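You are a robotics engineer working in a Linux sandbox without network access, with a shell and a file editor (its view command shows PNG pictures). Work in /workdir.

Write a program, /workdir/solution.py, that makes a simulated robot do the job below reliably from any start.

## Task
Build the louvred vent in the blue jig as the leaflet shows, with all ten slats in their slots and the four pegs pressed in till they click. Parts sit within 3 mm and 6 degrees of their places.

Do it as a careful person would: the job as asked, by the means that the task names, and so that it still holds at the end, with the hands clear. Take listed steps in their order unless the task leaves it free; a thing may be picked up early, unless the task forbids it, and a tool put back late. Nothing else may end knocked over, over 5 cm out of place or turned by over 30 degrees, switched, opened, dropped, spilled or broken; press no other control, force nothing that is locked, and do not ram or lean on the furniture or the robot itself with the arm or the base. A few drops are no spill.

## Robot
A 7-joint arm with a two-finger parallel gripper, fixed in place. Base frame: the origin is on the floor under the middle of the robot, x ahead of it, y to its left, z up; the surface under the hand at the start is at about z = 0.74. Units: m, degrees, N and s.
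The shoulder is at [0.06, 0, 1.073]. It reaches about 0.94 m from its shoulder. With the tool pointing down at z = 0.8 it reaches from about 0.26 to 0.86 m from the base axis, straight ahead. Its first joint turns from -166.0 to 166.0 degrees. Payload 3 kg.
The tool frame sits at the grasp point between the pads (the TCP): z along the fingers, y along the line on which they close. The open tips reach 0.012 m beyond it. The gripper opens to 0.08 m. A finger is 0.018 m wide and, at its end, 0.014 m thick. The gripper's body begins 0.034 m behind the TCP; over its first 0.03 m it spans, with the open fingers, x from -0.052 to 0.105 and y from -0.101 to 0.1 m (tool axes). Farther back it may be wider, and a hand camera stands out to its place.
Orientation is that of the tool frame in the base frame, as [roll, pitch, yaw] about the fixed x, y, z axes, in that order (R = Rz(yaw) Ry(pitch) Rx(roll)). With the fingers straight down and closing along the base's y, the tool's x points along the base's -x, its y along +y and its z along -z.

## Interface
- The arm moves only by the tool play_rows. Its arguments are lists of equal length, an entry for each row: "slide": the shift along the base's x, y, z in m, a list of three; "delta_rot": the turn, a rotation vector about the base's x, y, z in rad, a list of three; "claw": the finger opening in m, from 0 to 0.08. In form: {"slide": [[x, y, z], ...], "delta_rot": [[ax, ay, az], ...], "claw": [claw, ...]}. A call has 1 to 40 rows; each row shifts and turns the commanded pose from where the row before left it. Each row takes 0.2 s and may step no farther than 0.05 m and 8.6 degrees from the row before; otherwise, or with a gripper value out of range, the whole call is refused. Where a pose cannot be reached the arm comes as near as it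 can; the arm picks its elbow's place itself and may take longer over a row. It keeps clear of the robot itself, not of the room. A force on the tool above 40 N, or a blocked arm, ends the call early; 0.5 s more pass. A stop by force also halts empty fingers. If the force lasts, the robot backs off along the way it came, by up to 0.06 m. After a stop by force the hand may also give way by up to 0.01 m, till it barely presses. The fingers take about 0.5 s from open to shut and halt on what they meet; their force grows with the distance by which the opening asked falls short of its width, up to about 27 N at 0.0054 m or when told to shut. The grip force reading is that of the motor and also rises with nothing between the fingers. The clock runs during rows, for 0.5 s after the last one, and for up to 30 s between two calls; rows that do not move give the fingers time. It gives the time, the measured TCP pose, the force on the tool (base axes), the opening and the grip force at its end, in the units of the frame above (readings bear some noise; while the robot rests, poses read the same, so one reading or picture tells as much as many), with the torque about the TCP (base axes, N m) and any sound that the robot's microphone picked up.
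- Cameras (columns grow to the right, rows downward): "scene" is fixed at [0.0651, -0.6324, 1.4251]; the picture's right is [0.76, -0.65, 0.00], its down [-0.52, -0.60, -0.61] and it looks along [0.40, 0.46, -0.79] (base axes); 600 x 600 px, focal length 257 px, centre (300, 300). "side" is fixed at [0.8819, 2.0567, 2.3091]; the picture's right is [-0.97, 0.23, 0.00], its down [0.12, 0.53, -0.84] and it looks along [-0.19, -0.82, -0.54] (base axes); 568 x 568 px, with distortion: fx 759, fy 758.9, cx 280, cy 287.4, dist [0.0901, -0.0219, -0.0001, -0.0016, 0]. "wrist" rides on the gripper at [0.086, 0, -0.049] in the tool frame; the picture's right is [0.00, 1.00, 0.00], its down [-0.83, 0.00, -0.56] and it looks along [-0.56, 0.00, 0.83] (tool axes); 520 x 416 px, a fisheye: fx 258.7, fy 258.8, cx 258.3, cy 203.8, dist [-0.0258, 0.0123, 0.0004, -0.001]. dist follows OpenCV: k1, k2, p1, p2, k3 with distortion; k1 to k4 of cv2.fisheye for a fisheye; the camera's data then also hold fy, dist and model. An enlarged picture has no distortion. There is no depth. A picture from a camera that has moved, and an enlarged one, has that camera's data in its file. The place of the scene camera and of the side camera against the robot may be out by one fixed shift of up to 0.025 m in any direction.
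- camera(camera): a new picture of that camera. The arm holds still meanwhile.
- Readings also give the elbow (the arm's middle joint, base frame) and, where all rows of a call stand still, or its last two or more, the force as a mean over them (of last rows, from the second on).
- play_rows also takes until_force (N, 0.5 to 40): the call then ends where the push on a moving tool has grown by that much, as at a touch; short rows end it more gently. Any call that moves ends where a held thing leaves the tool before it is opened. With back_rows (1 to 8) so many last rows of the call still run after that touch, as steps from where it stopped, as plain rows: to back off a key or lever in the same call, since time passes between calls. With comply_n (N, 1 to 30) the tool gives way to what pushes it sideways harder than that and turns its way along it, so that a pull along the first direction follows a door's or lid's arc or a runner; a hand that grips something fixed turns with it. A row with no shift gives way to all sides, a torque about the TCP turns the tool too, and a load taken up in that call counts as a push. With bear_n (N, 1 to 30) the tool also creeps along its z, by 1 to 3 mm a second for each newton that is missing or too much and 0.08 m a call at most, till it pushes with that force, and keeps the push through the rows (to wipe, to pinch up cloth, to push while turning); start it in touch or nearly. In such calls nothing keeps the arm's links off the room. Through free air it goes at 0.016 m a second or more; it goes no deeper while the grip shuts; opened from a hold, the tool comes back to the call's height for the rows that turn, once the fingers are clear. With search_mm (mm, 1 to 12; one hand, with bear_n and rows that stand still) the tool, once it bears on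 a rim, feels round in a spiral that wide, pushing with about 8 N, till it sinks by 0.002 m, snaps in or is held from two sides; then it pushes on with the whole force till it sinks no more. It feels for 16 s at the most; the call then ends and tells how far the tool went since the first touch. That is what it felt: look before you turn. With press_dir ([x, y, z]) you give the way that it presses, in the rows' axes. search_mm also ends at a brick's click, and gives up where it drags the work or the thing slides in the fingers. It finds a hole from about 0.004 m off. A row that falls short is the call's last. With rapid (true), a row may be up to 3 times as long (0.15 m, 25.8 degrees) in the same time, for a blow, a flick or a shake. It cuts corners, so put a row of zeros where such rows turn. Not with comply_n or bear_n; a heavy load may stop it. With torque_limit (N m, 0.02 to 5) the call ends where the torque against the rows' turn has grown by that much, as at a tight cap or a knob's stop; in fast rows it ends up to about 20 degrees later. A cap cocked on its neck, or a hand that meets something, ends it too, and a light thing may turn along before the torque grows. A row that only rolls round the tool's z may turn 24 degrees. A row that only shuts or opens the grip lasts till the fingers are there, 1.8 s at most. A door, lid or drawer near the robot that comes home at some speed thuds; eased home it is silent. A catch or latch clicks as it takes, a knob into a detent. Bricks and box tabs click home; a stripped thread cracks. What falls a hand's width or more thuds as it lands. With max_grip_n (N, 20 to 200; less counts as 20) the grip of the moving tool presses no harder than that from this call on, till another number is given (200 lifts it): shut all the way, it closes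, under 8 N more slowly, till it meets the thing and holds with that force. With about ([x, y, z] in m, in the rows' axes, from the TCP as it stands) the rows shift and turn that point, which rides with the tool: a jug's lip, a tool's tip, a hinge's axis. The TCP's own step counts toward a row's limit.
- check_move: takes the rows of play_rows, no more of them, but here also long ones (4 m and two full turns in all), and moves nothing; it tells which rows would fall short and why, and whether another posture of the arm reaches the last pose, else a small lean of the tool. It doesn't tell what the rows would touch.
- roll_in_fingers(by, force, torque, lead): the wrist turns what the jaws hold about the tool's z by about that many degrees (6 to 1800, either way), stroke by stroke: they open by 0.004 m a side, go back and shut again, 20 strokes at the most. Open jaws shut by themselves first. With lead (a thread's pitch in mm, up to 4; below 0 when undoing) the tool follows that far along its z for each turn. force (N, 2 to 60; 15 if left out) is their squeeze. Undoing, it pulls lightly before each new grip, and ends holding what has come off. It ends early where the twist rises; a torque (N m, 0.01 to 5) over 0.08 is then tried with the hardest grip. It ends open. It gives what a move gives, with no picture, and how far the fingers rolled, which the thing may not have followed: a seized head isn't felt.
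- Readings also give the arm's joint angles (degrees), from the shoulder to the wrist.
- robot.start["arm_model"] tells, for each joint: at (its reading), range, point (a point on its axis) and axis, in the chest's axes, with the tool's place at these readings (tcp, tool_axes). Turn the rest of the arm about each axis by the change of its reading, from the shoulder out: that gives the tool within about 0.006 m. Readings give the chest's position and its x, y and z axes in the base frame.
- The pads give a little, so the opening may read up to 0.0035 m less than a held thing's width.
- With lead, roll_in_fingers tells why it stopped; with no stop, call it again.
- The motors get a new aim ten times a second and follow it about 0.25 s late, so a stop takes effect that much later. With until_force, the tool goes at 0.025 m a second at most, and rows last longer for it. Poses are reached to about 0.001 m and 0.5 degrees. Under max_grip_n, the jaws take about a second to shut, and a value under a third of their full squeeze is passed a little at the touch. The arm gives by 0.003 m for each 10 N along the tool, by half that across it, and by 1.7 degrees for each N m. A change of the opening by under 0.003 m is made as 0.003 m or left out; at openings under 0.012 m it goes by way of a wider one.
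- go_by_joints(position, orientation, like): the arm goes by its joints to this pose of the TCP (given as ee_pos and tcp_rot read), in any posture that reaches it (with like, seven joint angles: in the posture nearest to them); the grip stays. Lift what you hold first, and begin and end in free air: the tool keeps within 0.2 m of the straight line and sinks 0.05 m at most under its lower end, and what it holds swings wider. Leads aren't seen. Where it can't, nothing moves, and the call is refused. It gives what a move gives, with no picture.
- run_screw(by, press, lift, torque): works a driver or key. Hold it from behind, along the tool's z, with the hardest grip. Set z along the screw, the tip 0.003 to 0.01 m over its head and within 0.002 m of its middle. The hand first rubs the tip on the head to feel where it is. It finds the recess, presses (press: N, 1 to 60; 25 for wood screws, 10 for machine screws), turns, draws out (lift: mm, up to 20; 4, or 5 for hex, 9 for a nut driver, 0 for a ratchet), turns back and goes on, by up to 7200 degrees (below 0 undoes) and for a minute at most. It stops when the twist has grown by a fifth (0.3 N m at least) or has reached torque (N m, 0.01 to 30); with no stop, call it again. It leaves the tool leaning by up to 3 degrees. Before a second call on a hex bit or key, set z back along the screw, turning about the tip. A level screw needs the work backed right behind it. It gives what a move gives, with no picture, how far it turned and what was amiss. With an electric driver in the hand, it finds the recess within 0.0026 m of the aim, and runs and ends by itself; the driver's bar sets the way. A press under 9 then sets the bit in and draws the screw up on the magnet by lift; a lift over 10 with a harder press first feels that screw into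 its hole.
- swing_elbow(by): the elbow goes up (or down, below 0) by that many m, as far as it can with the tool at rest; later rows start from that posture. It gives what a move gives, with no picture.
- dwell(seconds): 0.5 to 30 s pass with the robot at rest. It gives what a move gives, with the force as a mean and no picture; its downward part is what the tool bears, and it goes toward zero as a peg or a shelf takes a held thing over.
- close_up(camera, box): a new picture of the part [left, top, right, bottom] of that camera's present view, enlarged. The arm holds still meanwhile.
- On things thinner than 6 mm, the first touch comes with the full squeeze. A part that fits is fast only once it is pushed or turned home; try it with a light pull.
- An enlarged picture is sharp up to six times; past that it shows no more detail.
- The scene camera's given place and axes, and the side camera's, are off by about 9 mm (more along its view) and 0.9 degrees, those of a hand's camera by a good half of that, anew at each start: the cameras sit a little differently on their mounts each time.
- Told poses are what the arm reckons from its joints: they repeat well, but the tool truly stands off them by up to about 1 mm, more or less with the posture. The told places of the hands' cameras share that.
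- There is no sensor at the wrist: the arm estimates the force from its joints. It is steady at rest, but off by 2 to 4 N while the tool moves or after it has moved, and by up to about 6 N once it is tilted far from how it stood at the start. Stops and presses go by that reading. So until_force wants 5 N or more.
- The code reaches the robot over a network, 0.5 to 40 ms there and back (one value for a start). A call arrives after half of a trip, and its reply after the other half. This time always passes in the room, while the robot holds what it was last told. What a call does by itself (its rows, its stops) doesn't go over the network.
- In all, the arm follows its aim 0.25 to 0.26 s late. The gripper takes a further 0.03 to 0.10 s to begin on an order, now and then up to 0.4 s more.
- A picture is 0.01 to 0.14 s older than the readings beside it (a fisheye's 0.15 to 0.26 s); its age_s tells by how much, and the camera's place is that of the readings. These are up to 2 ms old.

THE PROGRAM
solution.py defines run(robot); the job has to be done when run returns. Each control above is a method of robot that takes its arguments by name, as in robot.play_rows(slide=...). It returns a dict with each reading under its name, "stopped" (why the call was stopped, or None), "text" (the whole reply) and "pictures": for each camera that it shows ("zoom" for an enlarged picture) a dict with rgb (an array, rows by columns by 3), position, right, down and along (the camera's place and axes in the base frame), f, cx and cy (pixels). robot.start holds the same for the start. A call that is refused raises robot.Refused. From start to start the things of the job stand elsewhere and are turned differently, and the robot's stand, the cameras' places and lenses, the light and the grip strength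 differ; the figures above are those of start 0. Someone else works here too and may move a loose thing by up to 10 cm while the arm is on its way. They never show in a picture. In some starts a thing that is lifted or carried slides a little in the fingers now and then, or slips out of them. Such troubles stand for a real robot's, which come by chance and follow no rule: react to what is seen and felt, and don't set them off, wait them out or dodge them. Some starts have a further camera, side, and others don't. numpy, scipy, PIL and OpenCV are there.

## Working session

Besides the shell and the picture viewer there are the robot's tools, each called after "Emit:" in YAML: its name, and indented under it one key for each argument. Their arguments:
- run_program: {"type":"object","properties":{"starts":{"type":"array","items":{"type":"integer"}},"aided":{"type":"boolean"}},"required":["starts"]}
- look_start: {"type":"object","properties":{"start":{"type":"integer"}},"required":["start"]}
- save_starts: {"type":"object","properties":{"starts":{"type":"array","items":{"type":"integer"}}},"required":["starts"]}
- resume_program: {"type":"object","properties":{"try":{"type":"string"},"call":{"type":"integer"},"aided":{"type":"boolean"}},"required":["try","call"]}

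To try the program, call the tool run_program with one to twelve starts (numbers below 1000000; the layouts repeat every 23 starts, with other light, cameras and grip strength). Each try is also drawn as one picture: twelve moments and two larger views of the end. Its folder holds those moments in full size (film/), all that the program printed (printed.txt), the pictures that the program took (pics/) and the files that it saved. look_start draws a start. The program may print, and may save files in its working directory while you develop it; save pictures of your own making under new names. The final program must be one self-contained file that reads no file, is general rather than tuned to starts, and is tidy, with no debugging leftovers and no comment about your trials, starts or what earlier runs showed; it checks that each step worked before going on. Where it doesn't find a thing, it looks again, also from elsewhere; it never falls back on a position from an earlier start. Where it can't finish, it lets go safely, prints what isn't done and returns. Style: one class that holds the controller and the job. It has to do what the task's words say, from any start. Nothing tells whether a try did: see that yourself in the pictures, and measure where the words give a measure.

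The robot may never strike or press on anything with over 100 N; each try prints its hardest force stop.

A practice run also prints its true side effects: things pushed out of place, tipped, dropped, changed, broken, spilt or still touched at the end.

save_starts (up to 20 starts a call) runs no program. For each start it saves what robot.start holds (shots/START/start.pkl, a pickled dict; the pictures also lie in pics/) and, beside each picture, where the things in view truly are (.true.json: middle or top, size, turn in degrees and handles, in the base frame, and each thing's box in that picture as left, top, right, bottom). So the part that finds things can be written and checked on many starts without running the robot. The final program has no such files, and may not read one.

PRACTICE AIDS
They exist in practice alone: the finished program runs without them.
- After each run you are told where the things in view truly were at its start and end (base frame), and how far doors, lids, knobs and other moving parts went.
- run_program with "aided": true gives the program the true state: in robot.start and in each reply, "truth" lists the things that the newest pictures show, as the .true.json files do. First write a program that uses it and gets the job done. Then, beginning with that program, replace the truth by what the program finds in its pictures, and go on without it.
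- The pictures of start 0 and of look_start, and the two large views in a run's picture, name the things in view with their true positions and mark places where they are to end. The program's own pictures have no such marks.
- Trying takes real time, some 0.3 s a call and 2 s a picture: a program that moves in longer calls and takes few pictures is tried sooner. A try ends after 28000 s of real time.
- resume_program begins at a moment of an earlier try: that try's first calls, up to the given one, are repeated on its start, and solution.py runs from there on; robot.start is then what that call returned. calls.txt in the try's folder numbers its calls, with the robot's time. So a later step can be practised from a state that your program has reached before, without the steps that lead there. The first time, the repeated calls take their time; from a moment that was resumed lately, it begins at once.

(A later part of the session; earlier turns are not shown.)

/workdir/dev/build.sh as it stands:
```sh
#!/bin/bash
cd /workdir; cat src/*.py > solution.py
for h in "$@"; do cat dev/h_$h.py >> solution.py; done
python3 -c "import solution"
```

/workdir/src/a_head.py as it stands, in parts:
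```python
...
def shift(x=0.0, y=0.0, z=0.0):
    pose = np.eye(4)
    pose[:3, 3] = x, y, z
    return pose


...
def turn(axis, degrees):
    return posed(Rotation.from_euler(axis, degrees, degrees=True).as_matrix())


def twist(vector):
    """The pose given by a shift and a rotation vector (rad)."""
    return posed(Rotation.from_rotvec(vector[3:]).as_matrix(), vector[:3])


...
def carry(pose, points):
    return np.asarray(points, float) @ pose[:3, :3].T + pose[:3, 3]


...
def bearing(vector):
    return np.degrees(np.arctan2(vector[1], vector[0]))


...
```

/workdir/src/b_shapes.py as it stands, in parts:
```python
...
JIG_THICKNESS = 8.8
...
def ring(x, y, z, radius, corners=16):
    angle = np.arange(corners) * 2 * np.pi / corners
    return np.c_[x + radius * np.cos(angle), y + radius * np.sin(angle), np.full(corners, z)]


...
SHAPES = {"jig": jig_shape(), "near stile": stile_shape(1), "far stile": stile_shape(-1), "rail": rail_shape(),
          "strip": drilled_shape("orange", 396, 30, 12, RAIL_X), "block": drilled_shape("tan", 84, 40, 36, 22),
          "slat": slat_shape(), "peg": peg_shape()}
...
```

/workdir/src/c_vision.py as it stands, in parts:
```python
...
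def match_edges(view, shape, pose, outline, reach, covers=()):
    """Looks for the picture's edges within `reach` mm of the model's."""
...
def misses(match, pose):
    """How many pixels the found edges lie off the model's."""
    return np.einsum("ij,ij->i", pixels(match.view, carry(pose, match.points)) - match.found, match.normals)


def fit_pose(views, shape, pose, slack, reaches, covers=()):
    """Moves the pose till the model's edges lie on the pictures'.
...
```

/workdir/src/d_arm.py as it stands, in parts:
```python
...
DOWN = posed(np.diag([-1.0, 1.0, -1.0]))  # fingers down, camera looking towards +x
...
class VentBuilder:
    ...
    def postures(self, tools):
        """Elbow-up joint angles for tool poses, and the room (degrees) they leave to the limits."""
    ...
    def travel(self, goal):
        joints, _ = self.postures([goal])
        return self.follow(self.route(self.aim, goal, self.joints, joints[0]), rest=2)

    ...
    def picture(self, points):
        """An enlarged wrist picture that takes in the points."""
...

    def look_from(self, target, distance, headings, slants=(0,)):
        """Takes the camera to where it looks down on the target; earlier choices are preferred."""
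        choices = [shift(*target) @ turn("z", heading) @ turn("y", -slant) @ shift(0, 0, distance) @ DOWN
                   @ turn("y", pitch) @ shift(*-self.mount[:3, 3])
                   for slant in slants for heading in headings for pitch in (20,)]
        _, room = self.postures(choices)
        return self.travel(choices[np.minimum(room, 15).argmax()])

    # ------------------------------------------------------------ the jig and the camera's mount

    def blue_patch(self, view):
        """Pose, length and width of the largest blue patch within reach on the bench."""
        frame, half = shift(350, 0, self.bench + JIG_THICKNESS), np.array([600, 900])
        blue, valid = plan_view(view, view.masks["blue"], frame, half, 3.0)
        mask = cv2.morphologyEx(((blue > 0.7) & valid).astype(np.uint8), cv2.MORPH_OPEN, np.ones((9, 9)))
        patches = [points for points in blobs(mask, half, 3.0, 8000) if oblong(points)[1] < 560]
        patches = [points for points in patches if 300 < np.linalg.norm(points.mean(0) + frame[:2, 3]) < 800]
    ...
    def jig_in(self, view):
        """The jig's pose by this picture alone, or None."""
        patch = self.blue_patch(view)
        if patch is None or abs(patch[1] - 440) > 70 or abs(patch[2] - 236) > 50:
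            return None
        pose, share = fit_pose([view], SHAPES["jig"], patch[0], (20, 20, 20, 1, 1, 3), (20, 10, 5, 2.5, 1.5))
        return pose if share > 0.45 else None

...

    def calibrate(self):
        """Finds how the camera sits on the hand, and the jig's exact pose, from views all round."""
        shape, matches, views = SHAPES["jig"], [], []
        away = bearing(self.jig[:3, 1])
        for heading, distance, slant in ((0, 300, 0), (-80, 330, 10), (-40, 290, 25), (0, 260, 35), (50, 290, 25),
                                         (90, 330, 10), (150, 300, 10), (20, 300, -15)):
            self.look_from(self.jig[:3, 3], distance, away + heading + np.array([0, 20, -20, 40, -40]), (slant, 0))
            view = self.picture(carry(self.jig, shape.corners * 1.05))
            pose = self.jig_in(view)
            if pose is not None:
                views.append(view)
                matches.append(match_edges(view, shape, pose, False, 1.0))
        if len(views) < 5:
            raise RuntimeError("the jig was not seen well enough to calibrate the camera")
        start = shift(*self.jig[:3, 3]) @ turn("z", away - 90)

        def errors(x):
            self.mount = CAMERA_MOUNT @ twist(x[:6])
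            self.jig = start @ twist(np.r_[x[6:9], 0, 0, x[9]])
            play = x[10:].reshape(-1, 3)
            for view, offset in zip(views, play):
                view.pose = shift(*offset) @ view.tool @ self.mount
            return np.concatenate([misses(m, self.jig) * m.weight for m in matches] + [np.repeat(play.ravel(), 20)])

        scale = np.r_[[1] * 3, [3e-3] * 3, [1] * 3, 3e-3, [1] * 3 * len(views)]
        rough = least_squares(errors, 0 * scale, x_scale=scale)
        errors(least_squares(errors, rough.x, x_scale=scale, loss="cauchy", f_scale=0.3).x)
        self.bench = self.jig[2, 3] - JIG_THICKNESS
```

View /tmp/a.png

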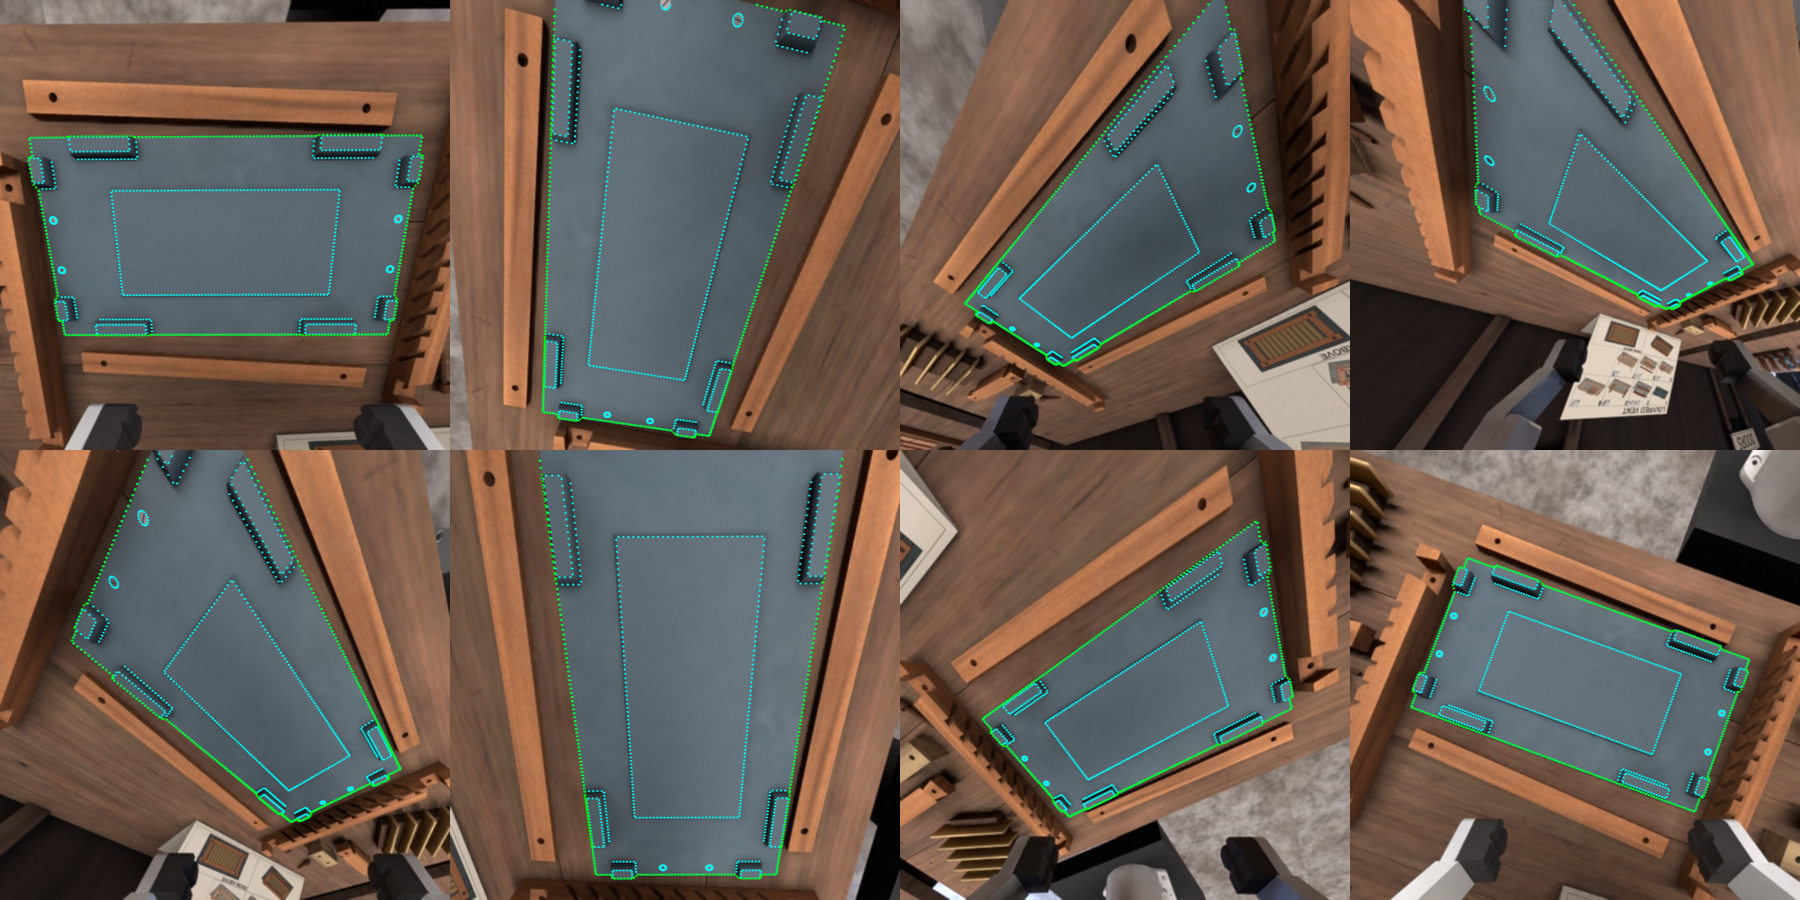

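```bash
cd /workdir && python3 - <<'EOF'
s=open('src/d_arm.py').read()
a=s.index("    def look_from(");b=s.index("    # ------------------------------------------------------------ the jig and")
s=s[:a]+'''    def look_from(self, target, distance, headings, pitches=(20,), dip=20, roll=0):
        """Takes the camera to where it sees the target `dip` degrees off the fingers' direction.

        Earlier headings and pitches are preferred.
        """
        choices = [shift(*target) @ turn("z", heading) @ DOWN @ turn("x", roll) @ turn("y", pitch - dip)
                   @ shift(0, 0, -distance) @ turn("y", dip) @ shift(*-self.mount[:3, 3])
                   for pitch in pitches for heading in headings]
        _, room = self.postures(choices)
        return self.travel(choices[np.minimum(room, 15).argmax()])

'''+s[b:]
a=s.index("    def calibrate(")
s=s[:a]+'''    def calibrate(self):
        """Finds how the camera sits on the hand, and the jig's exact pose, from views all round."""
        shape, matches = SHAPES["jig"], []
        headings = bearing(self.jig[:3, 1]) + np.array([0, 20, -20, 40, -40])
        for heading, pitch in ((0, 30), (-70, 5), (70, 5)):
            self.look_from(self.jig[:3, 3], 350, headings + heading, (pitch, 20), dip=25)
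            view = self.picture(carry(self.jig, shape.corners * 1.05))
            pose = self.jig_in(view)
            if pose is not None:
                matches.append(match_edges(view, shape, pose, False, 1.0))
        if len(matches) > 1:
            self.solve_mount(matches)
        for x, y, heading, pitch, dip, roll in ((1, -1, 90, 0, 15, 0), (1, 1, 150, 0, 20, 0), (-1, 1, 90, 0, 25, -20),
                                                (-1, -1, 30, 35, 35, 0), (-1, 1, 0, 0, 20, 25), (-1, -1, -90, 5, 15, 0),
                                                (1, 1, -90, 30, 25, 0), (1, -1, 0, 20, 15, -25), (1, 1, 0, -5, 25, 0)):
            corner = self.jig @ shift(175 * x, 72 * y)
            self.look_from(corner[:3, 3], 230, headings + heading, (pitch, 20), dip, roll)
            view = self.picture(carry(corner, ring(0, 0, 0, 70)))
            pose, share = fit_pose([view], shape, self.jig, (8, 8, 8, 1, 1, 1), (10, 5, 2.5, 1.2, 0.6))
            if share > 0.45:
                matches.append(match_edges(view, shape, pose, False, 0.6))
        if len(matches) < 7:
            raise RuntimeError("the jig was not seen well enough to calibrate the camera")
        self.solve_mount(matches)

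    def solve_mount(self, matches):
        """Each picture may be a little off the place that the arm tells for it."""
        mount, jig = self.mount, shift(*self.jig[:3, 3]) @ turn("z", bearing(self.jig[:3, 0]))

        def errors(x):
            self.mount, self.jig = mount @ twist(x[:6]), jig @ twist(x[6:12])
            for match, play in zip(matches, x[12:].reshape(-1, 3)):
                match.view.pose = shift(*play) @ match.view.tool @ self.mount
            priors = np.repeat(np.r_[300 * x[9:11], x[12:]], 20)
            return np.concatenate([misses(match, self.jig) * match.weight for match in matches] + [priors])

        scale = np.r_[np.repeat([1, 3e-3, 1, 3e-3], 3), np.ones(3 * len(matches))]
        rough = least_squares(errors, 0 * scale, x_scale=scale, max_nfev=10)
        errors(least_squares(errors, rough.x, x_scale=scale, loss="cauchy", f_scale=0.4, max_nfev=10).x)
        self.bench = self.jig[2, 3] - JIG_THICKNESS
'''
open('src/d_arm.py','w').write(s)
EOF
dev/build.sh log survey
```

```text
(no output)
```

Emit:
run_program:
  starts: [0,1,2,3]
  aided: true

```text
start 0: the program ran to its end; ended at 64 s after 37 calls; force stops 0; side effects: none; picture: runs/007_start0/film.png
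truly, at the start (base frame, m): near louvre stile middle [0.467, 0.048, 0.76], turned 177.0 degrees; dovetailed rail middle [0.508, 0.239, 0.76], turned 1.0 degrees; cover strip middle [0.297, -0.226, 0.746], turned -92.0 degrees; louvre slat middle [0.293, 0.237, 0.77], turned 148.0 degrees; louvre slat middle [0.323, 0.223, 0.77], turned 148.0 degrees; louvre slat middle [0.353, 0.209, 0.77], turned 148.0 degrees; louvre slat middle [0.383, 0.195, 0.77], turned 148.0 degrees; louvre slat middle [0.413, 0.181, 0.77], turned 148.0 degrees; far louvre stile middle [0.55, -0.461, 0.76], turned -2.0 degrees; dovetailed rail middle [0.486, -0.599, 0.76], turned -5.0 degrees; cover strip middle [0.614, -0.212, 0.746], turned 87.0 degrees; louvre slat middle [0.287, -0.632, 0.77], turned 0.0 degrees; louvre slat middle [0.32, -0.631, 0.77], turned 0.0 degrees; louvre slat middle [0.352, -0.629, 0.77], turned 0.0 degrees; louvre slat middle [0.385, -0.628, 0.77], turned 0.0 degrees; louvre slat middle [0.418, -0.626, 0.77], turned 0.0 degrees
truly, at the end (base frame, m): near louvre stile middle [0.467, 0.048, 0.76], turned 177.0 degrees; dovetailed rail middle [0.508, 0.239, 0.76], turned 1.0 degrees; cover strip middle [0.297, -0.226, 0.746], turned -92.0 degrees; louvre slat middle [0.293, 0.237, 0.77], turned 148.0 degrees; louvre slat middle [0.323, 0.223, 0.77], turned 148.0 degrees; louvre slat middle [0.353, 0.209, 0.77], turned 148.0 degrees; louvre slat middle [0.383, 0.195, 0.77], turned 148.0 degrees; louvre slat middle [0.413, 0.181, 0.77], turned 148.0 degrees; far louvre stile middle [0.55, -0.461, 0.76], turned -2.0 degrees; dovetailed rail middle [0.486, -0.599, 0.76], turned -5.0 degrees; cover strip middle [0.614, -0.212, 0.746], turned 87.0 degrees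; louvre slat middle [0.287, -0.632, 0.77], turned 0.0 degrees; louvre slat middle [0.32, -0.631, 0.77], turned 0.0 degrees; louvre slat middle [0.352, -0.629, 0.77], turned 0.0 degrees; louvre slat middle [0.385, -0.628, 0.77], turned 0.0 degrees; louvre slat middle [0.418, -0.626, 0.77], turned 0.0 degrees
jig [ 444.41 -210.32  749.14] -90.08 mount [-7.87 -1.06 12.78] [ 0.08 -0.34 -0.01] 14 26

start 1: the program ran to its end; ended at 70 s after 39 calls; force stops 0; side effects: none; picture: runs/007_start1/film.png
truly, at the start (base frame, m): near louvre stile middle [0.277, 0.577, 0.76], turned -135.0 degrees; dovetailed rail middle [0.282, 0.837, 0.76], turned 42.0 degrees; cover strip middle [0.345, 0.259, 0.746], turned -44.0 degrees; louvre slat middle [0.021, 0.558, 0.77], turned -94.0 degrees; louvre slat middle [0.042, 0.583, 0.77], turned -94.0 degrees; louvre slat middle [0.064, 0.608, 0.77], turned -93.0 degrees; louvre slat middle [0.085, 0.633, 0.77], turned -94.0 degrees; louvre slat middle [0.107, 0.658, 0.77], turned -94.0 degrees; far louvre stile middle [0.797, 0.362, 0.76], turned -42.0 degrees; dovetailed rail middle [0.812, 0.124, 0.76], turned 44.0 degrees; cover strip middle [0.634, 0.437, 0.746], turned 134.0 degrees; louvre slat middle [0.624, -0.026, 0.77], turned -135.0 degrees; louvre slat middle [0.646, -0.001, 0.77], turned -135.0 degrees; louvre slat middle [0.667, 0.024, 0.77], turned -135.0 degrees; louvre slat middle [0.689, 0.049, 0.77], turned -135.0 degrees; louvre slat middle [0.711, 0.074, 0.77], turned -135.0 degrees
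truly, at the end (base frame, m): near louvre stile middle [0.277, 0.577, 0.76], turned -135.0 degrees; dovetailed rail middle [0.282, 0.837, 0.76], turned 42.0 degrees; cover strip middle [0.345, 0.259, 0.746], turned -44.0 degrees; louvre slat middle [0.021, 0.558, 0.77], turned -94.0 degrees; louvre slat middle [0.042, 0.583, 0.77], turned -94.0 degrees; louvre slat middle [0.064, 0.608, 0.77], turned -93.0 degrees; louvre slat middle [0.085, 0.633, 0.77], turned -94.0 degrees; louvre slat middle [0.107, 0.658, 0.77], turned -94.0 degrees; far louvre stile middle [0.797, 0.362, 0.76], turned -42.0 degrees; dovetailed rail middle [0.812, 0.124, 0.76], turned 44.0 degrees; cover strip middle [0.634, 0.437, 0.746], turned 134.0 degrees; louvre slat middle [0.624, -0.026, 0.77], turned -135.0 degrees; louvre slat middle [0.646, -0.001, 0.77], turned -135.0 degrees; louvre slat middle [0.667, 0.024, 0.77], turned -135.0 degrees; louvre slat middle [0.689, 0.049, 0.77], turned -135.0 degrees; louvre slat middle [0.711, 0.074, 0.77], turned -135.0 degrees
jig [463.52 377.91 749.09] -45.03 mount [-1.78  4.   12.68] [-0.18  0.04  0.08] 15 29

start 2: the program ran to its end; ended at 61 s after 37 calls; force stops 0; side effects: none; picture: runs/007_start2/film.png
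truly, at the start (base frame, m): near louvre stile middle [0.501, 0.186, 0.76], turned 0.0 degrees; dovetailed rail middle [0.651, 0.382, 0.76], turned -96.0 degrees; cover strip middle [0.34, -0.046, 0.746], turned -89.0 degrees; louvre slat middle [0.355, 0.322, 0.77], turned 180.0 degrees; louvre slat middle [0.387, 0.329, 0.77], turned 180.0 degrees; louvre slat middle [0.419, 0.337, 0.77], turned 180.0 degrees; louvre slat middle [0.451, 0.345, 0.77], turned 180.0 degrees; louvre slat middle [0.483, 0.353, 0.77], turned 180.0 degrees; far louvre stile middle [0.52, -0.382, 0.76], turned 0.0 degrees; dovetailed rail middle [0.638, -0.605, 0.76], turned -86.0 degrees; cover strip middle [0.74, -0.062, 0.746], turned 91.0 degrees; louvre slat middle [0.356, -0.509, 0.77], turned -145.0 degrees; louvre slat middle [0.389, -0.505, 0.77], turned -145.0 degrees; louvre slat middle [0.422, -0.501, 0.77], turned -145.0 degrees; louvre slat middle [0.454, -0.497, 0.77], turned -145.0 degrees; louvre slat middle [0.487, -0.492, 0.77], turned -145.0 degrees
truly, at the end (base frame, m): near louvre stile middle [0.501, 0.186, 0.76], turned 0.0 degrees; dovetailed rail middle [0.651, 0.382, 0.76], turned -96.0 degrees; cover strip middle [0.34, -0.046, 0.746], turned -89.0 degrees; louvre slat middle [0.355, 0.322, 0.77], turned 180.0 degrees; louvre slat middle [0.387, 0.329, 0.77], turned 180.0 degrees; louvre slat middle [0.419, 0.337, 0.77], turned 180.0 degrees; louvre slat middle [0.451, 0.345, 0.77], turned 180.0 degrees; louvre slat middle [0.483, 0.353, 0.77], turned 180.0 degrees; far louvre stile middle [0.52, -0.382, 0.76], turned 0.0 degrees; dovetailed rail middle [0.638, -0.605, 0.76], turned -86.0 degrees; cover strip middle [0.74, -0.062, 0.746], turned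 91.0 degrees; louvre slat middle [0.356, -0.509, 0.77], turned -145.0 degrees; louvre slat middle [0.389, -0.505, 0.77], turned -145.0 degrees; louvre slat middle [0.422, -0.501, 0.77], turned -145.0 degrees; louvre slat middle [0.454, -0.497, 0.77], turned -145.0 degrees; louvre slat middle [0.487, -0.492, 0.77], turned -145.0 degrees
jig [ 495.26 -109.98  748.8 ] -90.02 mount [ 1.81 -3.08 -1.69] [-0.47 -0.05  0.06] 14 25

start 3: the program crashed; ended at 36 s after 12 calls; force stops 0; side effects: none; picture: runs/007_start3/film.png
truly, at the start (base frame, m): near louvre stile middle [0.332, 0.466, 0.76], turned 45.0 degrees; dovetailed rail middle [0.232, 0.614, 0.76], turned 49.0 degrees; cover strip middle [0.373, 0.168, 0.746], turned -38.0 degrees; louvre slat middle [0.094, 0.467, 0.77], turned -137.0 degrees; louvre slat middle [0.118, 0.489, 0.77], turned -137.0 degrees; louvre slat middle [0.142, 0.512, 0.77], turned -135.0 degrees; louvre slat middle [0.166, 0.535, 0.77], turned -138.0 degrees; louvre slat middle [0.19, 0.557, 0.77], turned -137.0 degrees; far louvre stile middle [0.834, 0.286, 0.76], turned -46.0 degrees; dovetailed rail middle [0.854, -0.007, 0.76], turned 49.0 degrees; cover strip middle [0.611, 0.385, 0.746], turned -44.0 degrees; louvre slat middle [0.666, -0.103, 0.77], turned -135.0 degrees; louvre slat middle [0.694, -0.084, 0.77], turned -135.0 degrees; louvre slat middle [0.721, -0.065, 0.77], turned -135.0 degrees; louvre slat middle [0.748, -0.047, 0.77], turned -135.0 degrees; louvre slat middle [0.775, -0.028, 0.77], turned -135.0 degrees
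truly, at the end (base frame, m): near louvre stile middle [0.332, 0.466, 0.76], turned 45.0 degrees; dovetailed rail middle [0.232, 0.614, 0.76], turned 49.0 degrees; cover strip middle [0.373, 0.168, 0.746], turned -38.0 degrees; louvre slat middle [0.094, 0.467, 0.77], turned -137.0 degrees; louvre slat middle [0.118, 0.489, 0.77], turned -137.0 degrees; louvre slat middle [0.142, 0.512, 0.77], turned -135.0 degrees; louvre slat middle [0.166, 0.535, 0.77], turned -138.0 degrees; louvre slat middle [0.19, 0.557, 0.77], turned -137.0 degrees; far louvre stile middle [0.834, 0.286, 0.76], turned -46.0 degrees; dovetailed rail middle [0.854, -0.007, 0.76], turned 49.0 degrees; cover strip middle [0.611, 0.385, 0.746], turned -44.0 degrees; louvre slat middle [0.666, -0.103, 0.77], turned -135.0 degrees; louvre slat middle [0.694, -0.084, 0.77], turned -135.0 degrees; louvre slat middle [0.721, -0.065, 0.77], turned -135.0 degrees; louvre slat middle [0.748, -0.047, 0.77], turned -135.0 degrees; louvre slat middle [0.775, -0.028, 0.77], turned -135.0 degrees
Traceback (most recent call last):
  File "solution.py", line 610, in run
    b.find_jig()
    ~~~~~~~~~~^^
  File "solution.py", line 547, in find_jig
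    raise RuntimeError("the jig was not found")
RuntimeError: the jig was not found
```

```bash
cd /workdir; ls; ls src dev runs; wc src/*
```

```text
dev
pics
runs
shots
solution.py
src
start0
dev:
ba.py
base.py
build.sh
h0.npy
h_log.py
h_survey.py
meas.py
mont.py
off.py

runs:
002_start0
003_start0
004_start0
005_start0
006_start0
007_start0
007_start1
007_start2
007_start3

src:
a_head.py
b_shapes.py
c_vision.py
d_arm.py
   69   233  1886 src/a_head.py
  142   924  6723 src/b_shapes.py
  134   925  6994 src/c_vision.py
  243  1472 13219 src/d_arm.py
  588  3554 28822 total
```

```bash
cd /workdir; cat src/a_head.py src/b_shapes.py src/c_vision.py
```

```text
"""Builds the louvred vent in the blue jig: stiles, rails, slats, cover strips, pegs.

Everything is found with the wrist camera, by fitting models of the parts to the edges in
its pictures. Lengths are in mm and angles in degrees; a pose is a 4 x 4 matrix. The jig's
frame has its origin on the middle of the base plate, x along the stiles to the robot's
right and y away from the robot.
"""
from types import SimpleNamespace as Item

import cv2
import numpy as np
from scipy.optimize import least_squares
from scipy.spatial import ConvexHull
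from scipy.spatial.transform import Rotation

# ---------------------------------------------------------------- poses


def shift(x=0.0, y=0.0, z=0.0):
    pose = np.eye(4)
    pose[:3, 3] = x, y, z
    return pose


def posed(rotation, place=(0, 0, 0)):
    pose = shift(*place)
    pose[:3, :3] = rotation
    return pose


def turn(axis, degrees):
    return posed(Rotation.from_euler(axis, degrees, degrees=True).as_matrix())


def twist(vector):
    """The pose given by a shift and a rotation vector (rad)."""
    return posed(Rotation.from_rotvec(vector[3:]).as_matrix(), vector[:3])


def inverse(pose):
    return posed(pose[:3, :3].T, -pose[:3, :3].T @ pose[:3, 3])


def carry(pose, points):
    return np.asarray(points, float) @ pose[:3, :3].T + pose[:3, 3]


def rotvec(pose):
    return Rotation.from_matrix(pose[:3, :3]).as_rotvec()


def apart(first, second):
    """Distance and angle between two poses."""
    angle = np.linalg.norm(rotvec(inverse(first) @ second))
    return np.linalg.norm(first[:3, 3] - second[:3, 3]), np.degrees(angle)


def bearing(vector):
    return np.degrees(np.arctan2(vector[1], vector[0]))


def wrap(degrees, period=360.0):
    return (degrees + period / 2) % period - period / 2


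def unit(vectors):
    return vectors / np.maximum(np.linalg.norm(vectors, axis=-1, keepdims=True), 1e-12)


# ---------------------------------------------------------------- models of the parts

JIG_THICKNESS = 8.8
STILE_Y, RAIL_X, FRAME_TOP, STRIP_TOP = 80.0, 168.0, 40.0, 52.0
SLOT_LEAN = 40.0
SLOT_X = 28.0 * (np.arange(10) - 4.5)  # middles of the slots, half way up a stile
SLAT_HALF = np.array([74.5, 3.0, 18.0])
RACK_PITCH, RACK_FLOOR, RACK_TOP = 32.65, 12.0, 22.0
PEG_PROFILE = ((-44, 2.5), (-38, 4.0), (0, 4.0)), ((0, 8.0), (12, 8.0), (16, 4.2))


def rectangle(x0, x1, y0, y1, z):
    return np.array([[x0, y0, z], [x1, y0, z], [x1, y1, z], [x0, y1, z]], float)


def cuboid(x0, x1, y0, y1, z0, z1):
    return np.vstack([rectangle(x0, x1, y0, y1, z0), rectangle(x0, x1, y0, y1, z1)])


def ring(x, y, z, radius, corners=16):
    angle = np.arange(corners) * 2 * np.pi / corners
    return np.c_[x + radius * np.cos(angle), y + radius * np.sin(angle), np.full(corners, z)]


def level(corners, z):
    return np.c_[np.array(corners, float), np.full(len(corners), z)]


def chain(corners, closed=True):
    corners = np.array(corners, float)
    return list(zip(corners, np.roll(corners, -1, 0)))[:None if closed else -1]


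def cage(bottom, top):
    return chain(bottom) + chain(top) + list(zip(bottom, top))


def beads(start, end, step):
    count = max(1, int(np.linalg.norm(end - start) / step))
    return start + (np.arange(count)[:, None] + 0.5) / count * (end - start)


def make_shape(colour, solids, creases=(), step=2.0):
    """A body made of convex solids. Its outline is told by colour, its creases by shade.

    `rims` holds points on the solids' edges, with the edge's direction and the normals of
    the two faces; `creases` holds points and directions.
    """
    planes, rims = [], []
    for corners in solids:
        hull = ConvexHull(corners)
        planes.append(np.unique(hull.equations.round(6), axis=0))
        for face, others in enumerate(hull.neighbors):
            for k, other in enumerate(others):
                normals = hull.equations[[face, other], :3]
                if face < other and normals[0] @ normals[1] < 0.9999:
                    a, b = corners[np.delete(hull.simplices[face], k)]
                    rims += [[point, unit(b - a), *normals] for point in beads(a, b, step)]
    lines = [[point, unit(b - a)] for a, b in creases for point in beads(a, b, step)]
    corners = np.vstack(solids)
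    return Item(colour=colour, solids=solids, planes=planes, corners=corners, rims=np.array(rims),
                creases=np.array(lines).reshape(-1, 2, 3), low=corners.min(0), high=corners.max(0))


def jig_shape():
    solids = [cuboid(-219.7, 219.7, -117.6, 117.6, -JIG_THICKNESS, 0)]
    creases = chain(solids[0][4:]) + chain(rectangle(-132.2, 132.2, -61.5, 61.5, 5))
    for mirror in ((1, 1, 1), (1, -1, 1), (-1, 1, 1), (-1, -1, 1)):
        for x0, x1, y0, y1 in ((100, 170, 95.6, 115), (198.9, 217.1, 65, 95)):
            foot = cuboid(x0, x1, y0, y1, 0, 9) * mirror
            top = rectangle(x0 + 2.8, x1 - 2.8, y0 + 2.8, y1 - 2.8, 14) * mirror
            solids.append(np.vstack([foot, top]))
            creases += chain(foot[:4]) + chain(top)
        creases += chain(ring(208.3, 29.9, 0.2, 4) * mirror)
    return make_shape("blue", solids, creases, step=4.0)


def stile_shape(side):
    """The near stile (side 1) has its slots towards +y; the far one is its mirror image."""
    slope = np.tan(np.radians(SLOT_LEAN))
    back = [(-150.55, -15), (150.55, -15), (153.9, 5), (-153.9, 5)]
    solids = [cuboid(-198, 198, -15, 15, 0, 5.7), np.vstack([level(back, 0), level(back, 40)])]
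    creases = chain(level(back[:2], 40), False)
    for end in ((1, 1, 1), (-1, 1, 1)):
        horn = [(180.45, 15), (198, 15), (198, -15), (185.45, -15)]
        socket = [(180.45, 15), (155.55, 15), (150.55, -15), (185.45, -15)]
        solids += [np.vstack([level(horn, 0), level(horn, 40)]) * end, cuboid(149, 198, -15, 15, 0, 19.9) * end]
        floor, top = level(socket, 19.9) * end, level(socket, 40) * end
        creases += chain(level(horn, 40) * end) + chain(floor) + list(zip(floor, top)) + [(top[1], top[2])]
        creases += chain(ring(RAIL_X, 0, 19.9, 4.4) * end)
    left = [(-155.55, 5.7), (-155.55, 40)]
    for x in [*SLOT_X, None]:
        right = [(155.55, 5.7), (155.55, 40)] if x is None else \
            [(x - 4.7 - 14.3 * slope, 5.7), (x - 4.7 + 17 * slope, 37), (x + 10.6, 40)]
        solids.append(np.array([(p, y, z) for p, z in left + right for y in (4.5, 15)]))
        creases += chain([(left[-1][0], 15, 40), (right[-1][0], 15, 40)], False)
        if x is not None:
            creases += chain([(x + 10.6, 15, 40), (x + 10.6, 5, 40), (x + 19, 5, 40)], False)
            left = [(x + 4.7 - 14.3 * slope, 5.7), (x + 4.7 + 17.5 * slope, 37.5), (x + 22.8, 40)]
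    mirror = np.array([1, side, 1])
    return make_shape("orange", [s * mirror for s in solids], [(a * mirror, b * mirror) for a, b in creases])


def rail_shape():
    body = cuboid(-64.8, 64.8, -18, 18, 0, 39.7)
    solids, creases = [body], chain(body[4:])[::2] + list(zip(body[:4], body[4:]))
    for end in (1, -1):
        tail = [(64.8 * end, 12), (95 * end, 16.95), (95 * end, -16.95), (64.8 * end, -12)]
        solids.append(np.vstack([level(tail, 21), level(tail, 39.7)]))
        creases += chain(level(tail, 39.7), False) + chain(ring(STILE_Y * end, 0, 39.7, 4.35))
    return make_shape("orange", solids, creases)


def drilled_shape(colour, length, width, height, hole_x):
    body = cuboid(-length / 2, length / 2, -width / 2, width / 2, 0, height)
    holes = chain(ring(hole_x, 0, height, 4.5)) + chain(ring(-hole_x, 0, height, 4.5))
    return make_shape(colour, [body], chain(body[4:]) + holes)


def slat_shape():
    x, y, z = SLAT_HALF
    return make_shape("straw", [np.vstack([cuboid(-x, x, -y, y, 2 - z, z - 2), cuboid(-x, x, -1.5, 1.5, -z, z)])],
                      step=1.0)


def peg_shape():
    """Stands on its point, with the origin under its head."""
    return make_shape("brown", [np.vstack([ring(0, 0, z, r, 24) for z, r in part]) for part in PEG_PROFILE], step=1.0)


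def finger_shape(side):
    """One finger, with its pad's face at y = 0."""
    pad = cuboid(-10, 10, -0.5, 15, -11, 13)
    shank = np.vstack([rectangle(-10, 10, 6, 17, -8), rectangle(-12, 12, 15, 28, -27)])
    return make_shape(None, [s * (1, side, 1) for s in (pad, shank, cuboid(-12, 12, 3, 28, -45, -24))], step=6.0)


SHAPES = {"jig": jig_shape(), "near stile": stile_shape(1), "far stile": stile_shape(-1), "rail": rail_shape(),
          "strip": drilled_shape("orange", 396, 30, 12, RAIL_X), "block": drilled_shape("tan", 84, 40, 36, 22),
          "slat": slat_shape(), "peg": peg_shape()}
FINGERS = {side: finger_shape(side) for side in (1, -1)}

# ---------------------------------------------------------------- pictures


def pixels(view, points):
    local = carry(inverse(view.pose), points)
    return view.focal * local[..., :2] / np.maximum(local[..., 2:], 1.0) + view.centre


def sample(image, places):
    places = places.astype(np.float32)
    return cv2.remap(image, places[..., 0], places[..., 1], cv2.INTER_LINEAR, borderMode=cv2.BORDER_REPLICATE)


def hues(rgb):
    """Colour without brightness: log(R / G) and log(G / B)."""
    return -np.diff(np.log(rgb + 3.0), axis=-1)


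def hidden(points, eye, shape):
    """Which points the shape hides from the eye (all in the shape's frame)."""
    result = np.zeros(len(points), bool)
    for planes in shape.planes:
        near = points @ planes[:, :3].T + planes[:, 3] + 0.05
        drop = near - (planes[:, :3] @ eye + planes[:, 3] + 0.05)
        crossing = near / np.where(np.abs(drop) < 1e-9, 1e-9, drop)
        result |= np.where(drop > 0, crossing, 0).max(1).clip(0) < np.where(drop > 0, 1, crossing).min(1).clip(max=1)
    return result


def model_edges(view, shape, pose, outline, covers=()):
    """The visible points of the outline or the creases, their pixels and the normals there."""
    eye = carry(inverse(pose), view.pose[:3, 3])
    rows = shape.rims if outline else shape.creases
    if outline:
        facing = np.einsum("ijk,ik->ij", rows[:, 2:], eye - rows[:, 0]) > 0
        rows = rows[facing[:, 0] != facing[:, 1]]
    at = pixels(view, carry(pose, rows[:, 0]))
    rows = rows[((at > 4) & (at < np.array(view.image.shape[1::-1]) - 5)).all(1)]
    across = unit(np.cross(rows[:, 1], eye - rows[:, 0]))
    if outline:
        across *= np.sign(np.einsum("ij,ij->i", across, rows[:, 2] + rows[:, 3]))[:, None]
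        behind = rows[:, 0] + 0.4 * across
        seen = ~hidden(behind + 500 * unit(behind - eye), eye, shape)
    else:
        seen = ~hidden(rows[:, 0], eye, shape)
    for cover, place in [*view.fingers, *covers]:
        into = inverse(place) @ pose
        seen[seen] = ~hidden(carry(into, rows[seen, 0]), carry(into, eye), cover)
    points, along, across = rows[seen, 0], rows[seen, 1], across[seen]
    at, ahead, beside = (pixels(view, carry(pose, points + 0.1 * step)) for step in (0, along, across))
    normals = unit(ahead - at)[:, ::-1] * (1, -1)
    return points, at, normals * np.sign(np.einsum("ij,ij->i", normals, beside - at))[:, None]


def match_edges(view, shape, pose, outline, reach, covers=()):
    """Looks for the picture's edges within `reach` mm of the model's."""
    points, at, normals = model_edges(view, shape, pose, outline, covers)
    if not len(points):
        return None
    scale = view.focal / carry(inverse(view.pose) @ pose, points)[:, 2].clip(20)
    span = np.clip(reach * scale, 2.0, 70.0)
    steps = np.arange(-np.ceil(span.max()) - 4, np.ceil(span.max()) + 5)
    line = at[:, None] + normals[:, None] * steps[:, None]
    sideways = [offset * (normals[:, None, ::-1] * (1, -1)) for offset in (-1.5, 0, 1.5)]
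    profile = sum(sample(view.image, line + offset) for offset in sideways) / 3
    slope = np.linalg.norm(profile[:, 2:] - profile[:, :-2], axis=2) / 2
    before, here, after, steps = slope[:, 1:-3], slope[:, 2:-2], slope[:, 3:-1], steps[3:-3]
    worth = here / (here + 6) * (here >= before) * (here > after) * (here > 1.5) * (np.abs(steps) <= span[:, None])
    if outline:
        likeness = sum(sample(view.masks[shape.colour], line + offset) for offset in sideways) / 3
        worth = np.sqrt(worth) * (likeness[:, :-6] - likeness[:, 6:]).clip(0)
    best = np.arange(len(at)), (worth * np.exp(-0.5 * (steps / span[:, None]) ** 2)).argmax(1)
    bend = np.minimum(before[best] - 2 * here[best] + after[best], -1e-6)
    offset = steps[best[1]] + (0.5 * (before[best] - after[best]) / bend).clip(-0.5, 0.5)
    return Item(view=view, points=points, normals=normals, found=at + normals * offset[:, None], span=span,
                weight=np.where(worth[best] > 0.15, worth[best], 0.0))


def misses(match, pose):
    """How many pixels the found edges lie off the model's."""
    return np.einsum("ij,ij->i", pixels(match.view, carry(pose, match.points)) - match.found, match.normals)


def fit_pose(views, shape, pose, slack, reaches, covers=()):
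    """Moves the pose till the model's edges lie on the pictures'.

    `slack` tells how far the pose is expected to be off along and about its own axes.
    Returns the pose and the share of the model's edges that the pictures bear out.
    """
    stiffness = 1 / np.maximum(np.r_[slack[:3], np.radians(slack[3:])], 1e-7) ** 2
    nudges = np.diag([1e-2] * 3 + [1e-4] * 3)
    change, matches = np.zeros(6), []
    for reach in reaches:
        kinds = (True, False) if reach <= 2.5 and len(shape.creases) else (True,)
        matches = [match_edges(view, shape, pose @ twist(change), kind, reach, covers)
                   for view in views for kind in kinds]
        matches = [match for match in matches if match]
        if not matches:
            return pose, 0.0
        weight, span = (np.concatenate([getattr(m, key) for m in matches]) for key in ("weight", "span"))
        for tolerance in (0.8, 0.4, 0.25, 0.25):
            errors = [np.concatenate([misses(m, pose @ twist(change + nudge)) for m in matches])
                      for nudge in (0, *nudges)]
            slopes = (np.array(errors[1:]) - errors[0]) / nudges.diagonal()[:, None]
            trust = slopes * weight / (1 + (errors[0] / (tolerance * span)) ** 2) ** 2 / span
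            change -= np.linalg.solve(trust @ slopes.T + np.diag(stiffness), trust @ errors[0] + stiffness * change)
    pose = pose @ twist(change)
    agree = np.concatenate([(np.abs(misses(m, pose)) < 0.5 * m.span) & (m.weight > 0) for m in matches])
    return pose, agree.mean() * min(1.0, len(agree) / 30)


def plan_view(view, image, frame, half, step):
    """The image as seen from straight above, on the frame's xy plane, and where it is valid."""
    x, y = np.meshgrid(np.arange(-half[0], half[0] + 1e-6, step), np.arange(-half[1], half[1] + 1e-6, step))
    at = pixels(view, carry(frame, np.stack([x, y, 0 * x], -1)))
    valid = ((at >= 0) & (at <= np.array(image.shape[1::-1]) - 1)).all(-1)
    return sample(image, at.clip(-1e4, 1e4)), valid


def blobs(mask, half, step, least):
    """The points (mm) of each patch in a plan view that covers at least `least` square mm."""
    count, labels, stats, _ = cv2.connectedComponentsWithStats(mask.astype(np.uint8), connectivity=4)
    return [(np.argwhere(labels == k)[:, ::-1] * step - half).astype(np.float32)
            for k in range(1, count) if stats[k, cv2.CC_STAT_AREA] * step ** 2 >= least]


def oblong(points):
    """Pose, length and width of the smallest rectangle round the points."""
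    middle, (length, width), angle = cv2.minAreaRect(points)
    if length < width:
        length, width, angle = width, length, angle + 90
    return shift(*middle) @ turn("z", angle), length, width
```

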